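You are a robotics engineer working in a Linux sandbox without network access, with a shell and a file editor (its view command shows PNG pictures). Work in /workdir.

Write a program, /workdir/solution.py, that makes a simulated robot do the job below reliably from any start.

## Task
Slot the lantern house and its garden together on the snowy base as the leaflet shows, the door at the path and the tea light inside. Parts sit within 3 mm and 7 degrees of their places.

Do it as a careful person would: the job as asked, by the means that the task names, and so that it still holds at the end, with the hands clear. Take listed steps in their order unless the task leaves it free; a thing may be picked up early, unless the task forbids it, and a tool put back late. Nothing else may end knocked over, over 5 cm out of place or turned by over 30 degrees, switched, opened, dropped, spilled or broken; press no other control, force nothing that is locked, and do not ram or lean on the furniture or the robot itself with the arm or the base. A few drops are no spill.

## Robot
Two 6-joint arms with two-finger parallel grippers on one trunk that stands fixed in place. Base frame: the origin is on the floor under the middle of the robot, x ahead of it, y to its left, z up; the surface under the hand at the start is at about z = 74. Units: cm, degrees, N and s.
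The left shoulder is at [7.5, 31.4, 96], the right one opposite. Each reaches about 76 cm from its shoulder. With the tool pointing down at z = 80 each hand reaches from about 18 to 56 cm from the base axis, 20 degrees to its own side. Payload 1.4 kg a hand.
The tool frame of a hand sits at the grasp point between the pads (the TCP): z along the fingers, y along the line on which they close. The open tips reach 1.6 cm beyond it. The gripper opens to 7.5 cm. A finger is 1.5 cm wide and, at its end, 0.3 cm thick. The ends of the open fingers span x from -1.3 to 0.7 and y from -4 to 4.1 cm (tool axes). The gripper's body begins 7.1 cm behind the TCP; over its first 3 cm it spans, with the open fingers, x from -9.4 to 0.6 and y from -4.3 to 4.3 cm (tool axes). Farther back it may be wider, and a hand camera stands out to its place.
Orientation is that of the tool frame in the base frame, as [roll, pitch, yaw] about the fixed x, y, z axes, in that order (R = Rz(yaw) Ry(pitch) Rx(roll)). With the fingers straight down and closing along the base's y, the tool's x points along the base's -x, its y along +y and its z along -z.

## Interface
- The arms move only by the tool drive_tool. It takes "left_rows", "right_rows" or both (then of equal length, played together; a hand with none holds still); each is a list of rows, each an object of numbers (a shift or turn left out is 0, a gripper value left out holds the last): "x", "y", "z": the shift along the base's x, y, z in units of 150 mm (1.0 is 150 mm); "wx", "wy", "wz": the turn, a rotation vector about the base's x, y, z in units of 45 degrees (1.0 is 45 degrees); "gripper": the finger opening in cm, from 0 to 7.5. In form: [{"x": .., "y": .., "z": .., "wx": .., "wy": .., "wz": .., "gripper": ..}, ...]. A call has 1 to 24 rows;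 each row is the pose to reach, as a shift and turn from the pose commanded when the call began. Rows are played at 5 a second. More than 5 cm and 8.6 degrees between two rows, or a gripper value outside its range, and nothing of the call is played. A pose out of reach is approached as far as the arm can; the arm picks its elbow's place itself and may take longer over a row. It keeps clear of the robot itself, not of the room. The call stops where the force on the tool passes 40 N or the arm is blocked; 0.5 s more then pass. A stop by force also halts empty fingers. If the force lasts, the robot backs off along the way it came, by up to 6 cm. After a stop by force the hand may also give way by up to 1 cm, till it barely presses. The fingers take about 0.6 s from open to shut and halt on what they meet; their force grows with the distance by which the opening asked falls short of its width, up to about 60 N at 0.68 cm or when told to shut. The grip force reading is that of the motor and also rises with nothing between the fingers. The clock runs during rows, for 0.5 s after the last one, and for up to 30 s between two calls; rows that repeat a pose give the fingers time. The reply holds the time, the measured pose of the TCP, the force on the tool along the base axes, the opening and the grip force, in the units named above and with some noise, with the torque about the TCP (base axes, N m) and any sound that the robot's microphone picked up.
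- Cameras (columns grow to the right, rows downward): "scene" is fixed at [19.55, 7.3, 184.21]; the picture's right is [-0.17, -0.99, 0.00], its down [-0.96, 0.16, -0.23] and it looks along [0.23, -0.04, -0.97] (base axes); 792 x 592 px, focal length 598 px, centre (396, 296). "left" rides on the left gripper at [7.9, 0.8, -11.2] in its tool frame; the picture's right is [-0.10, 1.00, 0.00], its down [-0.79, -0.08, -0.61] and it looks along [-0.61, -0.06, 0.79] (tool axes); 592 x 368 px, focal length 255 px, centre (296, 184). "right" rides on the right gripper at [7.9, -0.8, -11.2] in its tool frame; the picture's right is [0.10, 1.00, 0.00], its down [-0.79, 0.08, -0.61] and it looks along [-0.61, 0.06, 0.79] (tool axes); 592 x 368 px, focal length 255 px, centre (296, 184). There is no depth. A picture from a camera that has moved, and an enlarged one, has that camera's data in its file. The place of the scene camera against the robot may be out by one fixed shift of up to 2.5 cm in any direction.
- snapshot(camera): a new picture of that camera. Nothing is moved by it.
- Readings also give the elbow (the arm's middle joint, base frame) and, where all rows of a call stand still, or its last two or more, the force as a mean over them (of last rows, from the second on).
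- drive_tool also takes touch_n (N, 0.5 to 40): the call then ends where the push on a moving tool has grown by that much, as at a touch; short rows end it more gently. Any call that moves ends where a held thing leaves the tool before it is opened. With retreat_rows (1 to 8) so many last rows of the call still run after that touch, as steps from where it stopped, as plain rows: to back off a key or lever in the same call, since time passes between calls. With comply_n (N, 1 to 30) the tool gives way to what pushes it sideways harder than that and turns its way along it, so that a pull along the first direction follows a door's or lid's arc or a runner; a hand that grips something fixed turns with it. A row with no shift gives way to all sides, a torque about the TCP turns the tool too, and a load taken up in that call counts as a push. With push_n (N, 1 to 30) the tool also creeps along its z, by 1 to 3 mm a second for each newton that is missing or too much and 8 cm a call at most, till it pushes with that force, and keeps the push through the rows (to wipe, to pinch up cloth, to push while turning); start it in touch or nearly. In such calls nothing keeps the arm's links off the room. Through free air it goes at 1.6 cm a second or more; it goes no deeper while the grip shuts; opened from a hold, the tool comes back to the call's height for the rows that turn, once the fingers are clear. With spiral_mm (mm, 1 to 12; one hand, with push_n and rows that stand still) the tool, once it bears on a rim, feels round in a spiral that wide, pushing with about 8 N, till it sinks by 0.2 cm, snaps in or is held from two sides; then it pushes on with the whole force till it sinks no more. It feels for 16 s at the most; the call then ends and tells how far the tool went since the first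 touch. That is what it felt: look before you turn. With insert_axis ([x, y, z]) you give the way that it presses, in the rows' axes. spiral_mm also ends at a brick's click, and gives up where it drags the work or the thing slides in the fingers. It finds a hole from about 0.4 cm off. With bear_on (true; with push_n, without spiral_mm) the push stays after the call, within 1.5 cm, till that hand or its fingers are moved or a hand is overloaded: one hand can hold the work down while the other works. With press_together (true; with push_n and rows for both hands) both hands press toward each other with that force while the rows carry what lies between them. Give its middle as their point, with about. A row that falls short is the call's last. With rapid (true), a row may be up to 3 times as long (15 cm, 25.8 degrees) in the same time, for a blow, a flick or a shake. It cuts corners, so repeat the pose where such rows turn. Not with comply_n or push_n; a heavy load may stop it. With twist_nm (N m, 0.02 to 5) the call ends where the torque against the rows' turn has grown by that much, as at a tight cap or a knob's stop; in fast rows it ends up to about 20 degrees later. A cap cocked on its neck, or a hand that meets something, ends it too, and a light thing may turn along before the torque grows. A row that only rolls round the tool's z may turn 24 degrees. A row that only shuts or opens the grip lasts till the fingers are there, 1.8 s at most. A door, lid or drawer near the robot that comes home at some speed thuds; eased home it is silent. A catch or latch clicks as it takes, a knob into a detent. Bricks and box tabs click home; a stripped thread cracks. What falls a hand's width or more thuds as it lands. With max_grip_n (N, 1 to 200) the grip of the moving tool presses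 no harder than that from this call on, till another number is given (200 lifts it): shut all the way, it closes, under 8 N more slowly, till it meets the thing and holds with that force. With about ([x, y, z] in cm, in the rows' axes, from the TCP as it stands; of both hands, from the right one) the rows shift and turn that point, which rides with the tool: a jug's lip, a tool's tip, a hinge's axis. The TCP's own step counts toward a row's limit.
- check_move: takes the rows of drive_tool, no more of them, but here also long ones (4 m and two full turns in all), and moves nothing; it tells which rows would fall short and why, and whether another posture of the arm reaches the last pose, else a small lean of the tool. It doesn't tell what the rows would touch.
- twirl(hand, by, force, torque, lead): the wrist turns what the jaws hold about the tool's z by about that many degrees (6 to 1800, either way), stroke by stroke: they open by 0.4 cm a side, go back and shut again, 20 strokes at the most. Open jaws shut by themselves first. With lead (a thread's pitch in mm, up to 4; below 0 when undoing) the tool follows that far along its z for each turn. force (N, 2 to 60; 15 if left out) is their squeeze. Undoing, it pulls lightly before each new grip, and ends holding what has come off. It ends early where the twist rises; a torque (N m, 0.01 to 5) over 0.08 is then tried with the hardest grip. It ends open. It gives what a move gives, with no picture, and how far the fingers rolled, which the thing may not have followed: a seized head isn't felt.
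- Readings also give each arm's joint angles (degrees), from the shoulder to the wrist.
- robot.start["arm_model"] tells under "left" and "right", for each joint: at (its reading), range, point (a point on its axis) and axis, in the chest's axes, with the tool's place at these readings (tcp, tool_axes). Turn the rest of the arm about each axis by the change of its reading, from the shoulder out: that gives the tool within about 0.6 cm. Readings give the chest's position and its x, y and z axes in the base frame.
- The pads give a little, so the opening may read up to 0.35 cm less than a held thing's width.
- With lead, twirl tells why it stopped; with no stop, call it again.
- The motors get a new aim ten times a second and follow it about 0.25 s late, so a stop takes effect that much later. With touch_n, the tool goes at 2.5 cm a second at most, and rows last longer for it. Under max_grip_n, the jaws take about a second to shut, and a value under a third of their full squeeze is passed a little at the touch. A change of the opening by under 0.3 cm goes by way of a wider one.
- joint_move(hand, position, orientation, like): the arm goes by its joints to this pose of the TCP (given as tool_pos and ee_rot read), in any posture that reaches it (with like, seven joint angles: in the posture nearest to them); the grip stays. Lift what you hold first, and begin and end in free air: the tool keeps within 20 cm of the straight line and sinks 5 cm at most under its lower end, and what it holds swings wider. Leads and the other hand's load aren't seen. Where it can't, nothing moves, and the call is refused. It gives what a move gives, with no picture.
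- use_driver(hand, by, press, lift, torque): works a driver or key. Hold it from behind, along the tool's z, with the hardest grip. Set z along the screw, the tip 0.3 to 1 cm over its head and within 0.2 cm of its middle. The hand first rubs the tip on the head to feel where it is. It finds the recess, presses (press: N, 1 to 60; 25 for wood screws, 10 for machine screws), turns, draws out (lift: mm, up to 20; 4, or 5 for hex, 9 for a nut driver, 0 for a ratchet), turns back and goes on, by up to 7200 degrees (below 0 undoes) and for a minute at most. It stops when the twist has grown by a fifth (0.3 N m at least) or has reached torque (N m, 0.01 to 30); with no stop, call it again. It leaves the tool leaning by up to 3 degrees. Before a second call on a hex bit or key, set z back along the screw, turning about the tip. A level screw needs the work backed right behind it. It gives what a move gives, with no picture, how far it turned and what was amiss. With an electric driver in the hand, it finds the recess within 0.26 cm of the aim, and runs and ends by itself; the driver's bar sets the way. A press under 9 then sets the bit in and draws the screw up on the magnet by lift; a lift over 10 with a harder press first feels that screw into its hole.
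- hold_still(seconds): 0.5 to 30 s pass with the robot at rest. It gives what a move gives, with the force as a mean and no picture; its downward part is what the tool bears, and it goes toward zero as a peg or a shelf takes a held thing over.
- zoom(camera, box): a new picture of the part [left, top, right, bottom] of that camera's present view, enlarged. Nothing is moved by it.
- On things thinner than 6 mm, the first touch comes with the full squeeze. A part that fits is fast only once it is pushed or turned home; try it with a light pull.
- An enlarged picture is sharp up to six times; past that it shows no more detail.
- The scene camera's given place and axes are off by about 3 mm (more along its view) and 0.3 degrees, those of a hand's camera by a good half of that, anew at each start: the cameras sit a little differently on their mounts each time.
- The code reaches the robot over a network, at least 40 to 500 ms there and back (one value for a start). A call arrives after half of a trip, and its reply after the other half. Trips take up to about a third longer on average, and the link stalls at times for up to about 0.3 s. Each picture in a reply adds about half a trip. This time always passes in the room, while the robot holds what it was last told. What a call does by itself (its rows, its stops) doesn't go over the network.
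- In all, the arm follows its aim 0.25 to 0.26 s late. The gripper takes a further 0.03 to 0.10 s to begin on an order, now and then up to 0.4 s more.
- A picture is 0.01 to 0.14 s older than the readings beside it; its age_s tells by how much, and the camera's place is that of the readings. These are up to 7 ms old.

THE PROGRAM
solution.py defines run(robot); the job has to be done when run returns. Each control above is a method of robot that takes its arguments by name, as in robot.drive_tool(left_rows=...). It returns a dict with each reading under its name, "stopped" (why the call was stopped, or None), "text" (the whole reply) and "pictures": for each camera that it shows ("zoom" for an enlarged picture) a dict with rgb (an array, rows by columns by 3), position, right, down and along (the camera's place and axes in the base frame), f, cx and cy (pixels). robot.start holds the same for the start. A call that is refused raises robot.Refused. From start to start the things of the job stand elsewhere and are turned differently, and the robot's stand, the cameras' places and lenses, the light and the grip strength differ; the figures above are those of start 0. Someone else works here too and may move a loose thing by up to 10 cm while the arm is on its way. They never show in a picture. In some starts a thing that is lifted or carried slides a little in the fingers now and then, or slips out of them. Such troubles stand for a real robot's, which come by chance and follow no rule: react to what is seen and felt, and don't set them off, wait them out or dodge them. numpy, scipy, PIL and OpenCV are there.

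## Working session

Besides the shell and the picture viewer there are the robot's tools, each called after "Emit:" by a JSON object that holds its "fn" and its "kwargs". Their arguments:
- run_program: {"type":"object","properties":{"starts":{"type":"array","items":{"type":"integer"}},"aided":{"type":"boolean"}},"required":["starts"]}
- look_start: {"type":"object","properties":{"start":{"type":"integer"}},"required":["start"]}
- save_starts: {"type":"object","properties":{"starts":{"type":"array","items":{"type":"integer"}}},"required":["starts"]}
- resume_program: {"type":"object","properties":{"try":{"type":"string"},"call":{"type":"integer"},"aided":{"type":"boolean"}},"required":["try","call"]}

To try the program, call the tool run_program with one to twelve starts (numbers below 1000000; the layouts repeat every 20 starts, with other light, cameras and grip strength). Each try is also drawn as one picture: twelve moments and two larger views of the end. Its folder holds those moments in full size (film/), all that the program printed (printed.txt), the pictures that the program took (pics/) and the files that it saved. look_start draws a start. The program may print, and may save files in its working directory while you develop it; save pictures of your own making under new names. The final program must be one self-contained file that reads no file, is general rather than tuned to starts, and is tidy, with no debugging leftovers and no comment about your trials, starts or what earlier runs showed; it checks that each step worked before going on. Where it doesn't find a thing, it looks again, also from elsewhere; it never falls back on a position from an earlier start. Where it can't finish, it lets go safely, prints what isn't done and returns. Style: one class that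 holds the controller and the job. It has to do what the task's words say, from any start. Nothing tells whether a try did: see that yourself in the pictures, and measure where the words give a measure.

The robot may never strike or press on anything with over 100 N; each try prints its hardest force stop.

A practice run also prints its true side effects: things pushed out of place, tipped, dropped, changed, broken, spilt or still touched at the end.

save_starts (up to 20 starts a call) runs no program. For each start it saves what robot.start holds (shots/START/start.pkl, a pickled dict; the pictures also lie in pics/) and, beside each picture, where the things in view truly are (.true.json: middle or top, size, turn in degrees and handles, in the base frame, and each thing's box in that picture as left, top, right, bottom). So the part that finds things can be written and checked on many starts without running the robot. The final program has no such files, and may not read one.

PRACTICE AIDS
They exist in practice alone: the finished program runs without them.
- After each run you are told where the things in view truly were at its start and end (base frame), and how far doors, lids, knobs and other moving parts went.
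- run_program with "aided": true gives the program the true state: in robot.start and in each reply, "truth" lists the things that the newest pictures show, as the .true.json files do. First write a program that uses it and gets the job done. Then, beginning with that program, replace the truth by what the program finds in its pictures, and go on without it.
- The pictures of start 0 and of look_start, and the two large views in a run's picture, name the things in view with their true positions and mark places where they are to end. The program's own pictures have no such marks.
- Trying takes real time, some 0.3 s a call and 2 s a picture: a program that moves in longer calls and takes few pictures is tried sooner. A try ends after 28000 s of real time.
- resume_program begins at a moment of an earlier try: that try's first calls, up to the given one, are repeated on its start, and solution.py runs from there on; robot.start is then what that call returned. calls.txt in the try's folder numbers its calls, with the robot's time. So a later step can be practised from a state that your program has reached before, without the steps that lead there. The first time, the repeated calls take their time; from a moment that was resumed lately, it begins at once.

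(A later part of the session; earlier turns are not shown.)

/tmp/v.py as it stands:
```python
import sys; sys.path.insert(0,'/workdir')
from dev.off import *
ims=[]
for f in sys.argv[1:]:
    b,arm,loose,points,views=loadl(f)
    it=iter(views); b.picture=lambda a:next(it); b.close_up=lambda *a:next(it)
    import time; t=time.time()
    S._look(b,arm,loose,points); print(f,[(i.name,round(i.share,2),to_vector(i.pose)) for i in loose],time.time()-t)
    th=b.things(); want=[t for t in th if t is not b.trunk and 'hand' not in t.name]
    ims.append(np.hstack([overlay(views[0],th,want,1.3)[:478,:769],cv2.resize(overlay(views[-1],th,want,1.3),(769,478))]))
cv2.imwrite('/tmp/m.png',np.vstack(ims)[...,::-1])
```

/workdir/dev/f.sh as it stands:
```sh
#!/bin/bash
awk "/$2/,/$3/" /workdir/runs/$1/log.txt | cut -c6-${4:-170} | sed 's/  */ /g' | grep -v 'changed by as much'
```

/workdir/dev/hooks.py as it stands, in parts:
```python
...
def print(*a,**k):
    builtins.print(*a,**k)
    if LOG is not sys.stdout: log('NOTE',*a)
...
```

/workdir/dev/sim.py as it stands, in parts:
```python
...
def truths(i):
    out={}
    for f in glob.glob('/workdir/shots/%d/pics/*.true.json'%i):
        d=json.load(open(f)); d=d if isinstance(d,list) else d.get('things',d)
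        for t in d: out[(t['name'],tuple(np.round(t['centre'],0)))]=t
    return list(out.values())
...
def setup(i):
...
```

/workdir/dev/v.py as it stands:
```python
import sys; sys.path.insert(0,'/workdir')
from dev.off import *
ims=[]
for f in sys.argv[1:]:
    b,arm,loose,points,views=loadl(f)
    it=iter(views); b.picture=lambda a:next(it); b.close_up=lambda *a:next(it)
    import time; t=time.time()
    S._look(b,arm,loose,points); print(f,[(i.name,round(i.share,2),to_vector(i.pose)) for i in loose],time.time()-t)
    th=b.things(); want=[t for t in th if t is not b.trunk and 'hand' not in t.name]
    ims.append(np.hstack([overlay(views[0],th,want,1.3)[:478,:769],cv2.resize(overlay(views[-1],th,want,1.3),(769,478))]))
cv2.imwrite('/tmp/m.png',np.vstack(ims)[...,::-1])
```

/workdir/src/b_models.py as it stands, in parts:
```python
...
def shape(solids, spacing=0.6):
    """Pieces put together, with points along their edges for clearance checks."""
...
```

```bash
cd /workdir; sed -n 1,133p src/b_models.py
```

```text
# ----------------------------------------------------------------------------- models of things

# The world's origin is the middle of the board's top, with y along its length, to the robot's left.
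BOARD_OVER_FLOOR, TABLE_Z, BOARD_HALF, BASE_HEIGHT, PLY = 74.9, -0.9, (14.95, 30.95), 2.2, 0.3
TABLE, SAFE_GROUND = np.array([(-21, -55), (45, 48)]), np.array([(-15, -46), (15, 31)])
OAK, TEAL, GRID, WHITE = (207, 180, 142), (50, 97, 97), (85, 130, 128), (235, 229, 220)
SLOT, STONE, CREAM, WOOD = (70, 55, 40), (175, 165, 150), (232, 216, 170), (205, 168, 120)
RED, GREEN, BEIGE, BROWN = (155, 56, 48), (54, 90, 52), (190, 176, 142), (130, 90, 70)
TAN, BLACK, FLAME = (145, 106, 72), (50, 50, 50), (240, 160, 50)


def solid(points, colour, rim=None, decal=False):
    """A convex piece; the faces that don't look along y have the rim's colour."""
    points = np.asarray(points, float)
    hull = ConvexHull(points)
    _, first, face = np.unique(hull.equations.round(4) + 0.0, axis=0, return_index=True, return_inverse=True)
    planes, face = hull.equations[first], face.ravel()
    edges = [np.delete(hull.simplices[i], k) for i, row in enumerate(hull.neighbors)
             for k, j in enumerate(row) if i < j and face[i] != face[j]]
    colours = np.where(abs(planes[:, 1:2]) > 0.99, colour, rim or colour)
    return Record(points=points[hull.vertices], planes=planes, edges=points[np.array(edges)],
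                  colours=colours, decal=decal)


def prism(outline, axis, low, high, colour, rim=None, decal=False):
    points = [np.insert(np.asarray(outline, float), axis, level, axis=1) for level in (low, high)]
    return solid(np.vstack(points), colour, rim, decal)


def rectangle(left, right, low, high):
    return [(left, low), (right, low), (right, high), (left, high)]


def ellipse(x, y, rx, ry, count=16):
    angles = (np.arange(count) + 0.5) * 2 * np.pi / count
    grow = 2 / (1 + np.cos(np.pi / count))
    return np.c_[x + grow * rx * np.cos(angles), y + grow * ry * np.sin(angles)]


def mirrored(outline):
    return [(-x, z) for x, z in outline]


def symmetric(outline):
    return list(outline) + mirrored(outline)


def ply(outline, colour, rim=WOOD):
    return prism(outline, 1, -PLY / 2, PLY / 2, colour, rim)


def ply_pair(outline, colour):
    return [ply(outline, colour), ply(mirrored(outline), colour)]


def tab(half, colour, rim=WOOD):
    return ply(symmetric([(half - 0.2, 0), (half, 0.25), (half, 1)]), colour, rim)


def printed(outline, colour):
    """A mark on both faces of a plate."""
    return prism(outline, 1, -PLY / 2 - 0.005, PLY / 2 + 0.005, colour, decal=True)


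def paint(outline, colour):
    return prism(outline, 2, -0.01, 0.003, colour, decal=True)


def shape(solids, spacing=0.6):
    """Pieces put together, with points along their edges for clearance checks."""
    edges = np.vstack([s.edges for s in solids])
    bodies = [s for s in solids if not s.decal]
    skin = np.vstack([np.linspace(a, b, int(norm(b - a) / spacing) + 2) for s in bodies for a, b in s.edges])
    skin = skin[np.unique(np.floor(skin / (spacing / 2)), axis=0, return_index=True)[1]]

    def padded(arrays):
        return np.array([np.resize(each, (max(map(len, arrays)), each.shape[1])) for each in arrays], float)

    corners = np.vstack([s.points for s in solids])
    low, high = corners.min(0), corners.max(0)
    return Record(edges=edges, skin=skin, corners=corners[ConvexHull(corners).vertices],
                  low=low, high=high, centre=(low + high) / 2, size=high - low,
                  points=padded([s.points for s in solids]), planes=padded([s.planes for s in solids]),
                  colours=padded([s.colours for s in solids]), body=np.vstack([s.planes for s in bodies]),
                  starts=np.cumsum([len(s.planes) for s in bodies[:-1]], dtype=int))


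def wall_shape(door):
    if door:
        marks = [np.vstack([ellipse(0, 4, 0.87, 0.87), rectangle(-0.87, 0.87, 1.13, 4)])]
        marks += [rectangle(x - 0.845, x + 0.845, 3.43, 5.37) for x in (-2.1, 2.1)]
    else:
        marks = [rectangle(x - 0.845, x + 0.845, 3, 4.94) for x in (-1.9, 0, 1.9)]
    return shape([tab(2.4, RED), ply(rectangle(-4.8, 4.8, 1, 3.75), RED),
                  ply(symmetric([(3.42, 3.75), (3.42, 6.2), (3.22, 6.6)]), RED)]
                 + ply_pair([(3.78, 3.75), (4.8, 3.75), (4.8, 6.6), (3.98, 6.6), (3.78, 6.2)], RED)
                 + [printed(mark, WHITE) for mark in marks])


def gable_shape():
    return shape([ply(symmetric([(4, 2.8), (4, 5.2), (0, 9.2)]), BEIGE),
                  ply(symmetric([(2.42, 0), (2.62, 0.4), (2.62, 2.8)]), BEIGE)]
                 + ply_pair([(3.18, 0), (4, 0), (4, 2.8), (2.98, 2.8), (2.98, 0.4)], BEIGE)
                 + [printed(rectangle(-0.82, 0.82, 2, 3.9), RED)])


def tabbed_tree_shape():
    return shape([tab(1.2, GREEN), ply(symmetric([(2.4, 1), (2.4, 1.3), (1.4, 3.4)]), GREEN),
                  ply(symmetric([(1.9, 3.4), (1.5, 4.35)]), GREEN)]
                 + ply_pair([(0.18, 4.35), (1.5, 4.35), (0.97, 5.6), (0.18, 5.6)], GREEN)
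                 + ply_pair([(0.18, 5.6), (1.4, 5.6), (0.67, 7.8), (0.38, 7.8), (0.18, 7.4)], GREEN))


def pointed_tree_shape():
    return shape(ply_pair([(0.38, 0), (2.4, 0), (2.4, 0.3), (1.4, 2.4), (0.18, 2.4), (0.18, 0.4)], GREEN)
                 + ply_pair([(0.18, 2.4), (1.9, 2.4), (1.48, 3.4), (0.18, 3.4)], GREEN)
                 + [ply(symmetric([(1.48, 3.4), (0.97, 4.6)]), GREEN), ply(symmetric([(1.4, 4.6), (0.67, 6.8)]), GREEN),
                    ply(symmetric([(0.67, 6.8), (0, 8.2)]), WHITE)])


def fence_shape():
    picket = np.array(symmetric([(0.34, 1), (0.34, 3.45), (0, 3.9)]))
    return shape([tab(2.2, TAN), ply(rectangle(-3.34, 3.34, 1, 1.35), TAN), ply(rectangle(-3.34, 3.34, 2.6, 3), TAN)]
                 + [ply(picket + (x, 0), TAN) for x in np.linspace(-3, 3, 6)])


def snowman_shape():
    return shape([tab(0.9, WHITE), ply(ellipse(0, 2.05, 1.5, 1.5, 20), WHITE), ply(ellipse(0, 4.15, 1.05, 1.05), WHITE),
                  ply(rectangle(-0.95, 0.95, 5, 5.25), BLACK), ply(rectangle(-0.6, 0.6, 5.25, 6.4), BLACK),
                  printed(symmetric([(0.75, 3.15), (0.7, 3.52)]), RED)])
```

```bash
cd /workdir; for s in 62 65 66 67 68 70 71; do echo "== $s"; grep -E "STEP (roof|chimney)|released (roof|chimney)|FINAL (roof|chimney)" runs/023_start$s/log.txt | grep -v "not seated" | cut -c6-130 | sed 's/  */ /g'; done; grep -l "left the tool" runs/*/log.txt | while read f; do echo $f $(grep -m1 -B400 "left the tool" $f | grep STEP | tail -1 | cut -c6-50) $(grep -m1 "left the tool" $f | cut -c6-11); done
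```

```text
== 62
c282 STEP roof base right 1.3 [ -0.3 0. 5.4 15.69 -0. 179.32] w 0.3
c326 released roof [ 0.06 -0.02 0. -0.14 -0.1 0.16] 0.77/439 SITS
c326 STEP chimney roof right 2.2 [ 0. 0. 2.3 0. -0. 180. ] w 2.6
c371 STEP chimney roof left 1.0 [ 0. 0. 2.3 31.26 -0. 177.27] w 2.6
c415 released chimney [ 0.15 -0.31 -0. -0.18 0.03 -0.52] 0.65/74 SITS
c733 FINAL roof [ 0.07 -0.03 0.01] yaw 0 tilt 0
c733 FINAL chimney [ 0.05 -0.03 0.18] yaw 0 tilt 0
== 65
c358 STEP roof board right 2.7 [ -0.3 0. 5.4 31.26 -0. 177.27] w 0.3 [ -6. -39. -0.9 -0. -0. -120. ]
c410 STEP roof base right 1.2 [ -0.3 0. 5.4 -15.69 0. 179.32] w 0.3
c463 released roof [ 0.1 -0.06 -0. -0.06 0.06 0.11] 0.89/417 SITS
c463 STEP chimney roof right 1.9 [ 0. 0. 2.3 0. -30. 0. ] w 2.6
c511 STEP chimney roof left 0.9 [ 0. 0. 2.3 15.69 -0. 179.32] w 2.6
c559 released chimney [ 0.16 -0.18 0. 0.38 0.44 0.13] 0.71/85 SITS
c877 FINAL roof [0.06 0.01 0.01] yaw 0 tilt 0
c877 FINAL chimney [0.03 0.02 0.18] yaw 0 tilt 0
== 66
c28 STEP roof board right 0.8 [ -0.3 0. 5.4 15.69 -0. 179.32] w 0.3 [ -3. -39. -0.9 0. 0. 180. ]
c305 STEP roof base left 2.5 [ -0.3 0. 5.4 61.56 -0. 169.14] w 0.3
c358 released roof [-0.06 0.01 -0. 0.19 -0.13 -0.02] 0.93/348 SITS
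c358 STEP chimney roof left 4.2 [ 0. 0. 3.35 -23.51 -23.51 -87.75] w 2.2
c406 released chimney [ 0.14 -0.08 -0. 2.15 1.05 -0.27] 0.74/97 SITS
c961 FINAL roof [-0.01 -0. 0.01] yaw -1 tilt 0
c961 FINAL chimney [-0.05 -0.04 0.18] yaw 179 tilt 0
== 67
c316 STEP roof base right 4.2 [ -1.6 0. 5.6 -7.85 -7.85 -89.75] w 5.1
c371 released roof [ 0.21 -0.04 0. -0.07 0.06 -0.35] 0.75/414 SITS
c371 STEP chimney roof right 1.0 [ 0. 0. 2.3 31.26 -0. 177.27] w 2.6
c403 STEP chimney roof right 1.0 [ 0. 0. 2.3 31.26 -0. 177.27] w 2.6
c450 released chimney [-0. 0.01 0. 0.1 2.45 0.38] 0.83/108 SITS
c774 FINAL roof [ 0.2 -0.1 0.01] yaw -1 tilt 0
c774 FINAL chimney [ 0.2 -0.1 0.18] yaw 179 tilt 0
== 68
c292 STEP roof base right 3.1 [ -0.3 0. 5.4 61.56 -0. 169.14] w 0.3
c341 released roof [-0.23 -0.03 0. 0.11 -0.19 0.14] 0.85/414 SITS
c341 STEP chimney roof left 1.0 [ 0. 0. 2.3 15.69 -0. 179.32] w 2.6
c394 released chimney [-0. 0.01 0. 0.22 2.96 0.97] 0.70/118 SITS
c712 FINAL roof [-0.22 0.02 0.11] yaw 0 tilt 0
c712 FINAL chimney [-0.18 0.12 0.18] yaw -180 tilt 0
== 70
c270 STEP roof base right 1.6 [ -0.3 0. 5.4 0. -20. 0. ] w 0.3
c324 released roof [ 0.06 -0.01 0. -0.07 -0.18 -0.18] 0.80/451 SITS
c324 STEP chimney roof right 3.8 [ 0. 0. 2.3 61.56 -0. 169.14] w 2.6
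c402 released chimney [-0.06 -0.02 0. -2.53 0.22 0.58] 0.81/90 SITS
c757 FINAL roof [0.25 0.06 0.01] yaw 0 tilt 0
c757 FINAL chimney [ 0.33 -0.02 0.18] yaw 0 tilt 0
== 71
c257 STEP roof base right 1.0 [ -0.3 0. 5.4 15.69 -0. 179.32] w 0.3
c309 released roof [-0.08 -0.07 0. 0.73 0.42 -0.33] 0.86/426 SITS
c309 STEP chimney roof right 1.1 [ 0. 0. 2.3 0. -20. 0. ] w 2.6
c365 released chimney [ 0.07 -0.3 -0. -0.48 -0.3 0.22] 0.79/84 SITS
c660 FINAL roof [-0.08 -0.05 0.11] yaw 0 tilt 1
c660 FINAL chimney [-0.05 -0.1 0.18] yaw 0 tilt 1
runs/010_start10/log.txt c336 STEP second tabbed half left 0.6 [ 0. c363
runs/011_start8/log.txt c224 STEP first gable base left 0.7 [ 0. 0 c241
runs/012_start20/log.txt c29 STEP slide left [ 6.23 0.88 2.25 c47
runs/012_start21/log.txt c65 STEP slide right [ 2.46 -2.91 2.24 c82
runs/012_start24/log.txt c35 STEP slide left [-4.41 1.5 2.5 -0.01 c53
runs/012_start25/log.txt c35 STEP slide left [ 1.06 -1. 2.25 0 c53
runs/012_start32/log.txt c355 STEP roof base right 0.7 [ -0.3 0. c371
runs/012_start38/log.txt c80 STEP slide left [ -1.06 -0.13 2.37 -0 c96
runs/013_start25/log.txt c92
runs/014_start25/log.txt c124
runs/023_start63/log.txt c176 STEP first gable base left 0.7 [ 0. 0 c193
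runs/023_start67/log.txt c371 STEP chimney roof right 1.0 [ 0. 0. c393
```

```bash
cd /workdir; bash dev/f.sh 023_start67 "c33[3-9] " "c371 STEP" 150 | grep -vE "^c[0-9]+ (base|first gable|second gable)" | tail -22; echo; bash dev/f.sh 023_start68 "c31[3-9] " "c341 STEP" 150 | grep -vE "^c[0-9]+ (base|first gable|second gable)" | tail -16; echo;  bash dev/f.sh 023_start70 "c34[3-9] " "c402 STEP" 150 | grep -vE "^c[0-9]+ (base|look)" | tail -44
```

```text
c349 roof 0.68/296 [-0.05 -0.05 -0.06 -0.81 0.36 -0.01] err [ 0.04 -0.01 -0.15] yaw 89.4/89.0 tilt 1.0/2
c349 hover [ 0.27 -0.11 -0.18 0.95 0.41 0.15]
c352 look right True [ 0.08 0.03 0.04 0.09 0. -0.15] board 0.94/1182
c352 roof 0.82/390 [ 0.06 0.11 0.01 0.61 -0.28 0.21] err [ 0.02 -0.01 -0.06] yaw 89.6/89.0 tilt 0.6/0
c352 hover [-0. 0.19 -0.1 -0.5 0.36 0.23]
c355 look right True [ 0.01 0.05 -0.02 -0.08 -0.03 0.01] board 0.95/1204
c355 roof 0.84/384 [ 0.07 0.01 0.02 0.01 -0.12 0.04] err [-0.01 -0.01 -0.01] yaw 89.6/89.0 tilt 0.1/1
c355 hover [-0.01 -0.08 0.15 -0.07 0.01 0.14]
c358 look right True [-0.09 -0.05 0. 0.04 -0. 0.03] board 0.95/1160
c358 roof 0.87/378 [-0.05 -0.09 0.01 0.04 0.04 -0.03] err [ 0.03 0.04 -0.08] yaw 90.0/90.0 tilt 0.0/1
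c358 hover [-0.11 -0.03 -0.17 -0.04 0.04 -0.3 ]
c361 look right True [-0.04 -0.04 0.05 0.03 0.03 0.09] board 0.94/1217
c361 roof 0.84/376 [-0.04 -0.05 -0.04 -0.06 0.01 -0.06] err [-0.01 0.01 -0.1 ] yaw 89.6/89.0 tilt 0.1/1
c361 hover [-0.03 -0.06 0.04 0.12 0.06 0.05]
c363 feel left 0.10 F [-0.2, 1.4, 0.2]
c365 feel left 0.40 F [-1.5, -2.1, -1.1]
c369 look right True [ 0.07 -0.01 0.08 0.08 -0.05 -0. ] board 0.94/1031
c369 roof 0.91/410 [ 0.22 -0.01 0. 0.19 -0.24 -0.26] err [-0.02 -0.02 -0.01] yaw 89.4/89.0 tilt 0.3/0
c371 look left True [-0.01 0.03 0.01 -0.06 0. 0.01] board 0.93/476
c371 roof 0.75/414 [-0.02 -0.02 0. -0.27 0.3 -0.08] err [-0.02 -0.03 -0.01] yaw 89.4/89.0 tilt 0.1/0
c371 released roof [ 0.21 -0.04 0. -0.07 0.06 -0.35] 0.75/414 SITS
c371 STEP chimney roof right 1.0 [ 0. 0. 2.3 31.26 -0. 177.27] w 2.6

c325 look right True [ 0.01 -0.03 0.01 0.03 0.08 0.03] board 0.93/332
c325 roof 0.88/526 [ 0.03 0.02 0.04 -0.11 0.25 0.06] err [-0.06 -0.09 -0.02] yaw -104.2/-104.0 tilt 0.0/0
c325 hover [ 0.05 -0.03 -0.1 -0.09 0.05 -0.11]
c328 look right True [-0.02 -0.01 -0.05 0.04 -0.06 0.03] board 0.93/329
c328 roof 0.90/522 [ 0.01 0.01 0.06 -0.01 0.06 -0.02] err [-0. -0.11 0. ] yaw -104.2/-104.0 tilt 0.2/0
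c328 hover [-0.09 -0.07 -0.13 -0.04 -0.13 -0.16]
c331 look right True [ 0.07 -0.04 -0. 0.08 0.05 0.03] board 0.92/324
c331 roof 0.89/517 [ 0.04 0.05 -0.05 0.08 -0.02 -0.09] err [-0.05 -0.03 -0.04] yaw -104.2/-104.0 tilt 0.2/0
c332 feel left 0.13 F [0.3, 1.5, -0.6]
c335 feel left 0.37 F [1.3, 0.0, 6.7]
c339 look right True [ 0.16 0.06 0.12 -0.16 0.21 0.05] board 0.93/473
c339 roof 0.93/615 [-0.24 0.03 0. 0.01 0.17 0.07] err [ 0.02 -0.07 -0.11] yaw -104.3/-104.0 tilt 0.2/0
c341 look left True [-0.02 -0.09 0. -0.13 0.04 -0.02] board 0.89/524
c341 roof 0.85/414 [ 0. -0.04 0. 0.1 -0.36 0.07] err [-0.02 -0.04 -0.11] yaw -104.2/-104.0 tilt 0.2/0
c341 released roof [-0.23 -0.03 0. 0.11 -0.19 0.14] 0.85/414 SITS
c341 STEP chimney roof left 1.0 [ 0. 0. 2.3 15.69 -0. 179.32] w 2.6

c344 chimney 0.66/188 [ 0.02 0. 0.01 0.05 -0.08 -0. ] err [ 0.09 -0.01 0.01] yaw -89.0/91.1 tilt 0.8/0
c344 hover [ 0.01 0.3 0.07 -0.1 -0.35 -0.1 ]
c347 feel left 0.10 F [-1.9, 0.5, -0.5]
c349 chimney 0.64/167 [ 0.04 0.04 0.03 -0.01 0.53 -0.14] err [ 0.13 -0.06 0.03] yaw -89.1/91.1 tilt 1.4/0
c350 closed gap 2.51
c353 feel left 0.35 F [2.8, 0.0, -0.5]
c357 roof 0.94/162 [-0.01 -0.02 0. 0.15 -0.01 -0.07] err [-0.01 -0.04 -0.01] yaw 17.7/18.1 tilt 0.2/0
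c357 chimney 0.69/90 [ 0.36 -0.23 -0.46 0.08 -0.94 0.46] err [-0.13 -0.13 -0.02] yaw -161.9/18.1 tilt 2.4/3
c362 roof 0.89/338 [ 0.01 0.01 -0. -0.08 -0.03 0.05] err [-0.01 -0.02 -0.01] yaw 17.8/18.1 tilt 0.2/0
c362 chimney 0.67/130 [-0.07 -0.19 -0.15 -1.06 0.12 0.14] err [-0.12 -0.07 -0.04] yaw -162.8/17.1 tilt 2.0/3
c364 chimney 0.93/52 [-0.04 0.01 -0.04 -0.03 -0.89 0.07] err [-0.05 -0.06 -0.08] yaw -162.7/17.1 tilt 2.5/3
c364 hover [-0.37 -0.28 -0.16 -1.11 1.9 1.54]
c367 roof 0.95/350 [-0.01 0.03 0. -0.06 -0.08 -0.08] err [-0.03 -0. -0.01] yaw 17.7/18.1 tilt 0.3/0
c367 chimney 0.65/135 [-0.14 0.14 -0.01 -0.03 0.99 -0.31] err [-0.08 -0.02 -0.07] yaw -162.3/18.1 tilt 1.0/0
c367 hover [ 0.02 -0.08 0.06 -0.1 -0.65 0.13]
c370 roof 0.95/360 [ 0. -0. -0. -0.01 0.05 0.03] err [-0.03 -0. -0.01] yaw 17.7/18.1 tilt 0.2/0
c370 chimney 0.66/132 [ 0.02 -0.02 -0.07 -0. -0.03 0.03] err [-0.01 0.01 -0.06] yaw -162.3/18.1 tilt 0.6/1
c371 feel left 0.10 F [0.5, 0.3, 0.6]
c373 feel left 0.66 F [0.1, 1.3, 1.5]
c377 roof 0.93/347 [ 0.16 0. -0. 0.03 0.31 0. ] err [ 0.04 -0.04 -0.01] yaw 17.7/17.1 tilt 0.1/0
c377 chimney 0.71/130 [-0.02 -0.16 -0.2 0.08 7.1 -0.11] err [-0.12 -0.01 -0.09] yaw -162.9/18.1 tilt 6.5/2
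c379 chimney 0.83/66 [ 0.13 0.01 0.03 0.1 -7.01 -0.1 ] err [-0.01 0.01 -0.07] yaw -162.9/18.1 tilt 0.6/2
c379 hover [ 0.02 -0.01 -0.36 0.16 0.51 0.7 ]
c382 roof 0.93/353 [ 0. 0.01 -0. 0. -0.27 -0.08] err [ 0.02 -0.04 -0.01] yaw 17.7/17.1 tilt 0.2/0
c382 chimney 0.66/132 [ 0.01 0.07 -0.17 0.1 -0.34 -0.08] err [-0.03 -0.04 -0.03] yaw -162.6/18.1 tilt 0.5/2
c382 hover [ 0.04 -0.11 -0.04 0.08 0.71 0.21]
c385 roof 0.94/355 [-0.01 0.01 -0. -0.03 -0.04 -0.04] err [ 0.01 -0.03 -0.01] yaw 17.6/17.1 tilt 0.2/0
c385 chimney 0.67/134 [-0.1 0.05 0.03 -0. -0.03 -0.12] err [-0.02 -0.03 0.01] yaw -162.3/18.1 tilt 0.3/1
c385 hover [-0.02 -0.08 0.24 0.08 0.16 -0.22]
c388 roof 0.95/360 [-0.01 -0.01 -0. 0.01 0.04 0.02] err [ 0.01 -0.04 -0.01] yaw 17.6/17.1 tilt 0.2/0
c388 chimney 0.69/132 [-0.04 0.1 -0.14 0.08 -0.09 -0.11] err [-0.02 0.03 -0.06] yaw -162.8/18.1 tilt 0.3/1
c388 hover [-0.02 -0.09 0.07 0.21 -0.08 0.35]
c391 roof 0.95/357 [ 0.01 0.01 -0. 0. -0.05 -0.02] err [ 0.02 -0.03 -0.01] yaw 17.6/17.1 tilt 0.3/0
c391 chimney 0.71/158 [-0.03 -0.03 0.08 0.16 -0. -0.95] err [ 0.01 -0.02 0.02] yaw -163.4/18.1 tilt 0.3/1
c393 feel left 0.03 F [0.5, 1.5, 0.5]
c396 feel left 0.44 F [-1.3, -0.6, 8.3]
c400 roof 0.91/416 [-0.05 0.01 0. -0.04 0.31 0.71] err [-0.12 -0.03 -0.11] yaw 18.3/18.1 tilt 0.1/0
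c400 chimney 0.88/157 [-0.36 -0.07 -0.01 -0.2 1.07 0.87] err [ 0.19 0.16 -0.18] yaw -161.5/18.1 tilt 1.3/0
c402 chimney 0.81/90 [ 0.33 0.01 0.01 -2.31 -1.16 0.38] err [-0.06 -0.02 -0.18] yaw -161.1/18.1 tilt 2.4/0
c402 released chimney [-0.06 -0.02 0. -2.53 0.22 0.58] 0.81/90 SITS
c402 STEP first tabbed half base left 1.2 [ 0. 0. 5.7 0. -0. 0. ] w 0.3
```

```bash
cd /workdir; export OMP_NUM_THREADS=1; sed -n 139,203p src/b_models.py; python - <<'E' 2>&1 | tail
import sys; sys.path.insert(0,'/workdir')
from dev.sim import *
for i in (1,4,9):
    for t in truths(i):
        if t['name'] in('chimney','folded roof','battery tea light'): print({k:v for k,v in t.items() if k not in('box','handles')})
b=setup(1)
for n in ('chimney','roof','tea light'): print(n,b.parts[n].shape.low,b.parts[n].shape.high)
E
python dev/v.py runs/023_start70/l344.pk runs/023_start70/l400.pk runs/023_start69/l040.pk| tail -3
```

```text
ROOF_INSIDE, ROOF_RIDGE, CHIMNEY_X = 4.59, 5.01, 2.0


def roof_shape():
    """Its origin lies on the table when it stands on its eaves; x runs along the ridge."""
    solids = []
    for s in (1, -1):
        def snow(corners, s=s):
            points = [(np.clip(x, -4.7, 4.7), s * y, ROOF_RIDGE - y + rise) for x, y in corners for rise in (-0.01, 0.005)]
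            return solid(points, WHITE, decal=True)

        solids.append(prism([(0, ROOF_INSIDE), (0, ROOF_RIDGE), (s * 4.8, 0.21), (s * 4.59, 0)], 0, -4.7, 4.7, BROWN))
        solids.append(snow(rectangle(-4.7, 4.7, 0, 1.54)))
        solids += [snow(np.array(symmetric([(0.68, 1.54), (0.12, 2.27)])) + (x, 0)) for x in np.linspace(-4.7, 4.7, 7)]
        solids += [prism([(0, ROOF_INSIDE), (s * 2.18, 2.42), (s * 1.7, 1.94), (0, 3.64)], 0, x - 0.12, x + 0.12, WHITE)
                   for x in (-4.12, 4.12)]
    for x, radius in [(x, 0.51) for x in np.linspace(-3.64, 0.44, 5)] + [(3.73, 0.67)]:
        top = [(x + radius * np.cos(a), 6.78 - radius + radius * np.sin(a)) for a in np.linspace(0, np.pi, 6)]
        solids.append(ply([(x - radius, 4.8), (x + radius, 4.8)] + top, WHITE, WHITE))
    return shape(solids)


def chimney_shape():
    legs = [prism([(s * 1.2, 0), (s * 1.2, 3.7), (0, 3.7), (0, 1.2)], 0, -1, 1, RED) for s in (1, -1)]
    return shape(legs + [prism(rectangle(-1.1, 1.1, -1.3, 1.3), 2, 3.7, 4, WHITE)])


RING_Y = 2.5
SLOTS = {'door wall': (0, -0.3, 4.88), 'window wall': (0, 5.3, 4.88), 'left': (-8.3, 3.5, 2.48),
         'right': (8.3, -1.2, 2.48), 'snowman': (3, -5.6, 1.88), 'fence': (-5.2, -5.8, 4.48)}


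def base_shape():
    """Its origin lies in the middle of its top; the path leads toward -y."""
    outer, inner = ellipse(0, RING_Y, 2.15, 2.15, 20), ellipse(0, RING_Y, 1.88, 1.88, 20)
    stones = [(0, -1.7), (-0.4, -3.1), (0.1, -4.5), (-0.3, -5.9), (0.1, -7.2)]
    return shape([prism(rectangle(-11, 11, -8, 8), 2, -BASE_HEIGHT, 0, WHITE)]
                 + [paint(rectangle(x - size / 2, x + size / 2, y - 0.32, y + 0.32), SLOT) for x, y, size in SLOTS.values()]
                 + [paint(ellipse(x, y, 0.64, 0.47, 10), STONE) for x, y in stones]
                 + [prism([outer[i - 1], outer[i], inner[i], inner[i - 1]], 2, 0, 0.5, CREAM) for i in range(20)], 1.0)


# Where each flat part stands on the board (x, y, yaw), and the length of its rack.
RACKS = {'door wall': (-12, 21.5, -90, 4.8), 'window wall': (-6.5, 21.5, -90, 4.8),
         'first gable': (-9, -16.5, 0, 4.0), 'second gable': (-9, -21.7, 0, 4.0),
         'first tabbed half': (-1, 17.5, -90, 2.4), 'second tabbed half': (-1, 26, -90, 2.4),
         'first pointed half': (-2.5, -27.2, 0, 4.4), 'second pointed half': (-11, -27.2, 0, 4.4),
         'snowman': (5, 17, -90, 1.8), 'fence': (5, 25.5, -90, 4.4)}
RACK_POINTS = np.vstack([apply(planar(x, y, 0, yaw), [(u, v, 0) for u, v in rectangle(-size / 2, size / 2, -0.7, 0.7)])
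                         for x, y, yaw, size in RACKS.values()])


def board_shape():
    x, y = BOARD_HALF
    solids = [prism(rectangle(-x, x, -y, y), 2, low, high, colour)
              for low, high, colour in ((-0.1, 0, TEAL), (TABLE_Z, -0.1, TAN))]
    solids += [paint(rectangle(x - 0.05, x + 0.05, -30, 30), GRID) for x in range(-10, 11, 5)]
    solids += [paint(rectangle(-14, 14, y - 0.05, y + 0.05), GRID) for y in range(-25, 26, 5)]
    for x, y, yaw, length in RACKS.values():
        for s in (1, -1):
            outline = [(u, s * v, 0) for u, v in rectangle(-length / 2, length / 2, 0.2, 0.68)]
            solids.append(prism(apply(planar(x, y, 0, yaw), outline)[:, :2], 2, 0, 0.8, WOOD))
    return shape(solids, 5.0)


{'name': 'chimney', 'centre': [56.1, 11.8, 76.9], 'size': [2.2, 2.6, 4.0], 'yaw': 30.0, 'tilt': 0, 'foot_top_z': [74.9, 78.9]}
{'name': 'battery tea light', 'centre': [58.0, 12.1, 76.6], 'size': [3.6, 3.6, 3.4], 'yaw': -76.0, 'tilt': 0, 'foot_top_z': [74.9, 78.3]}
{'name': 'folded roof', 'centre': [44.1, -28.6, 77.9], 'size': [9.4, 9.6, 6.9], 'yaw': -128.0, 'tilt': 6, 'foot_top_z': [74.0, 81.8]}
{'name': 'chimney', 'centre': [58.6, 18.1, 76.9], 'size': [2.2, 2.6, 4.0], 'yaw': -43.0, 'tilt': 0, 'foot_top_z': [74.9, 78.9]}
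{'name': 'battery tea light', 'centre': [64.4, 37.6, 76.6], 'size': [3.6, 3.6, 3.4], 'yaw': 113.0, 'tilt': 0, 'foot_top_z': [74.9, 78.3]}
{'name': 'folded roof', 'centre': [63.8, -10.9, 78.3], 'size': [9.4, 9.6, 6.9], 'yaw': 104.0, 'tilt': 0, 'foot_top_z': [74.9, 81.8]}
{'name': 'chimney', 'centre': [44.8, 20.5, 76.9], 'size': [2.2, 2.6, 4.0], 'yaw': -23.0, 'tilt': 0, 'foot_top_z': [74.9, 78.9]}
chimney [-1.1 -1.3  0. ] [1.1 1.3 4. ]
roof [-4.7 -4.8  0. ] [4.7  4.8  6.76]
tea light [-1.79 -1.79  0.  ] [1.79 1.79 3.45]
runs/023_start70/l344.pk [('chimney', np.float64(0.66), array([ 20.14, -25.27,  -0.89,   0.59,   0.73, -88.99]))] 0.5337481498718262
runs/023_start70/l400.pk [('base', np.float64(1.0), array([-4.32, -0.  ,  2.2 ,  0.  , -0.  , 18.23])), ('roof', np.float64(0.91), array([ 0.2 ,  2.54,  4.61, -0.1 ,  0.06,  0.09])), ('chimney', np.float64(0.88), array([   2.39,    0.03,    3.81,    2.16,    0.36, -179.82]))] 0.904252290725708
runs/023_start69/l040.pk [('chimney', np.float64(0.71), array([ -7.9 ,  12.37,  -0.09,   0.87,   2.86, -26.85]))] 0.8586816787719727
```

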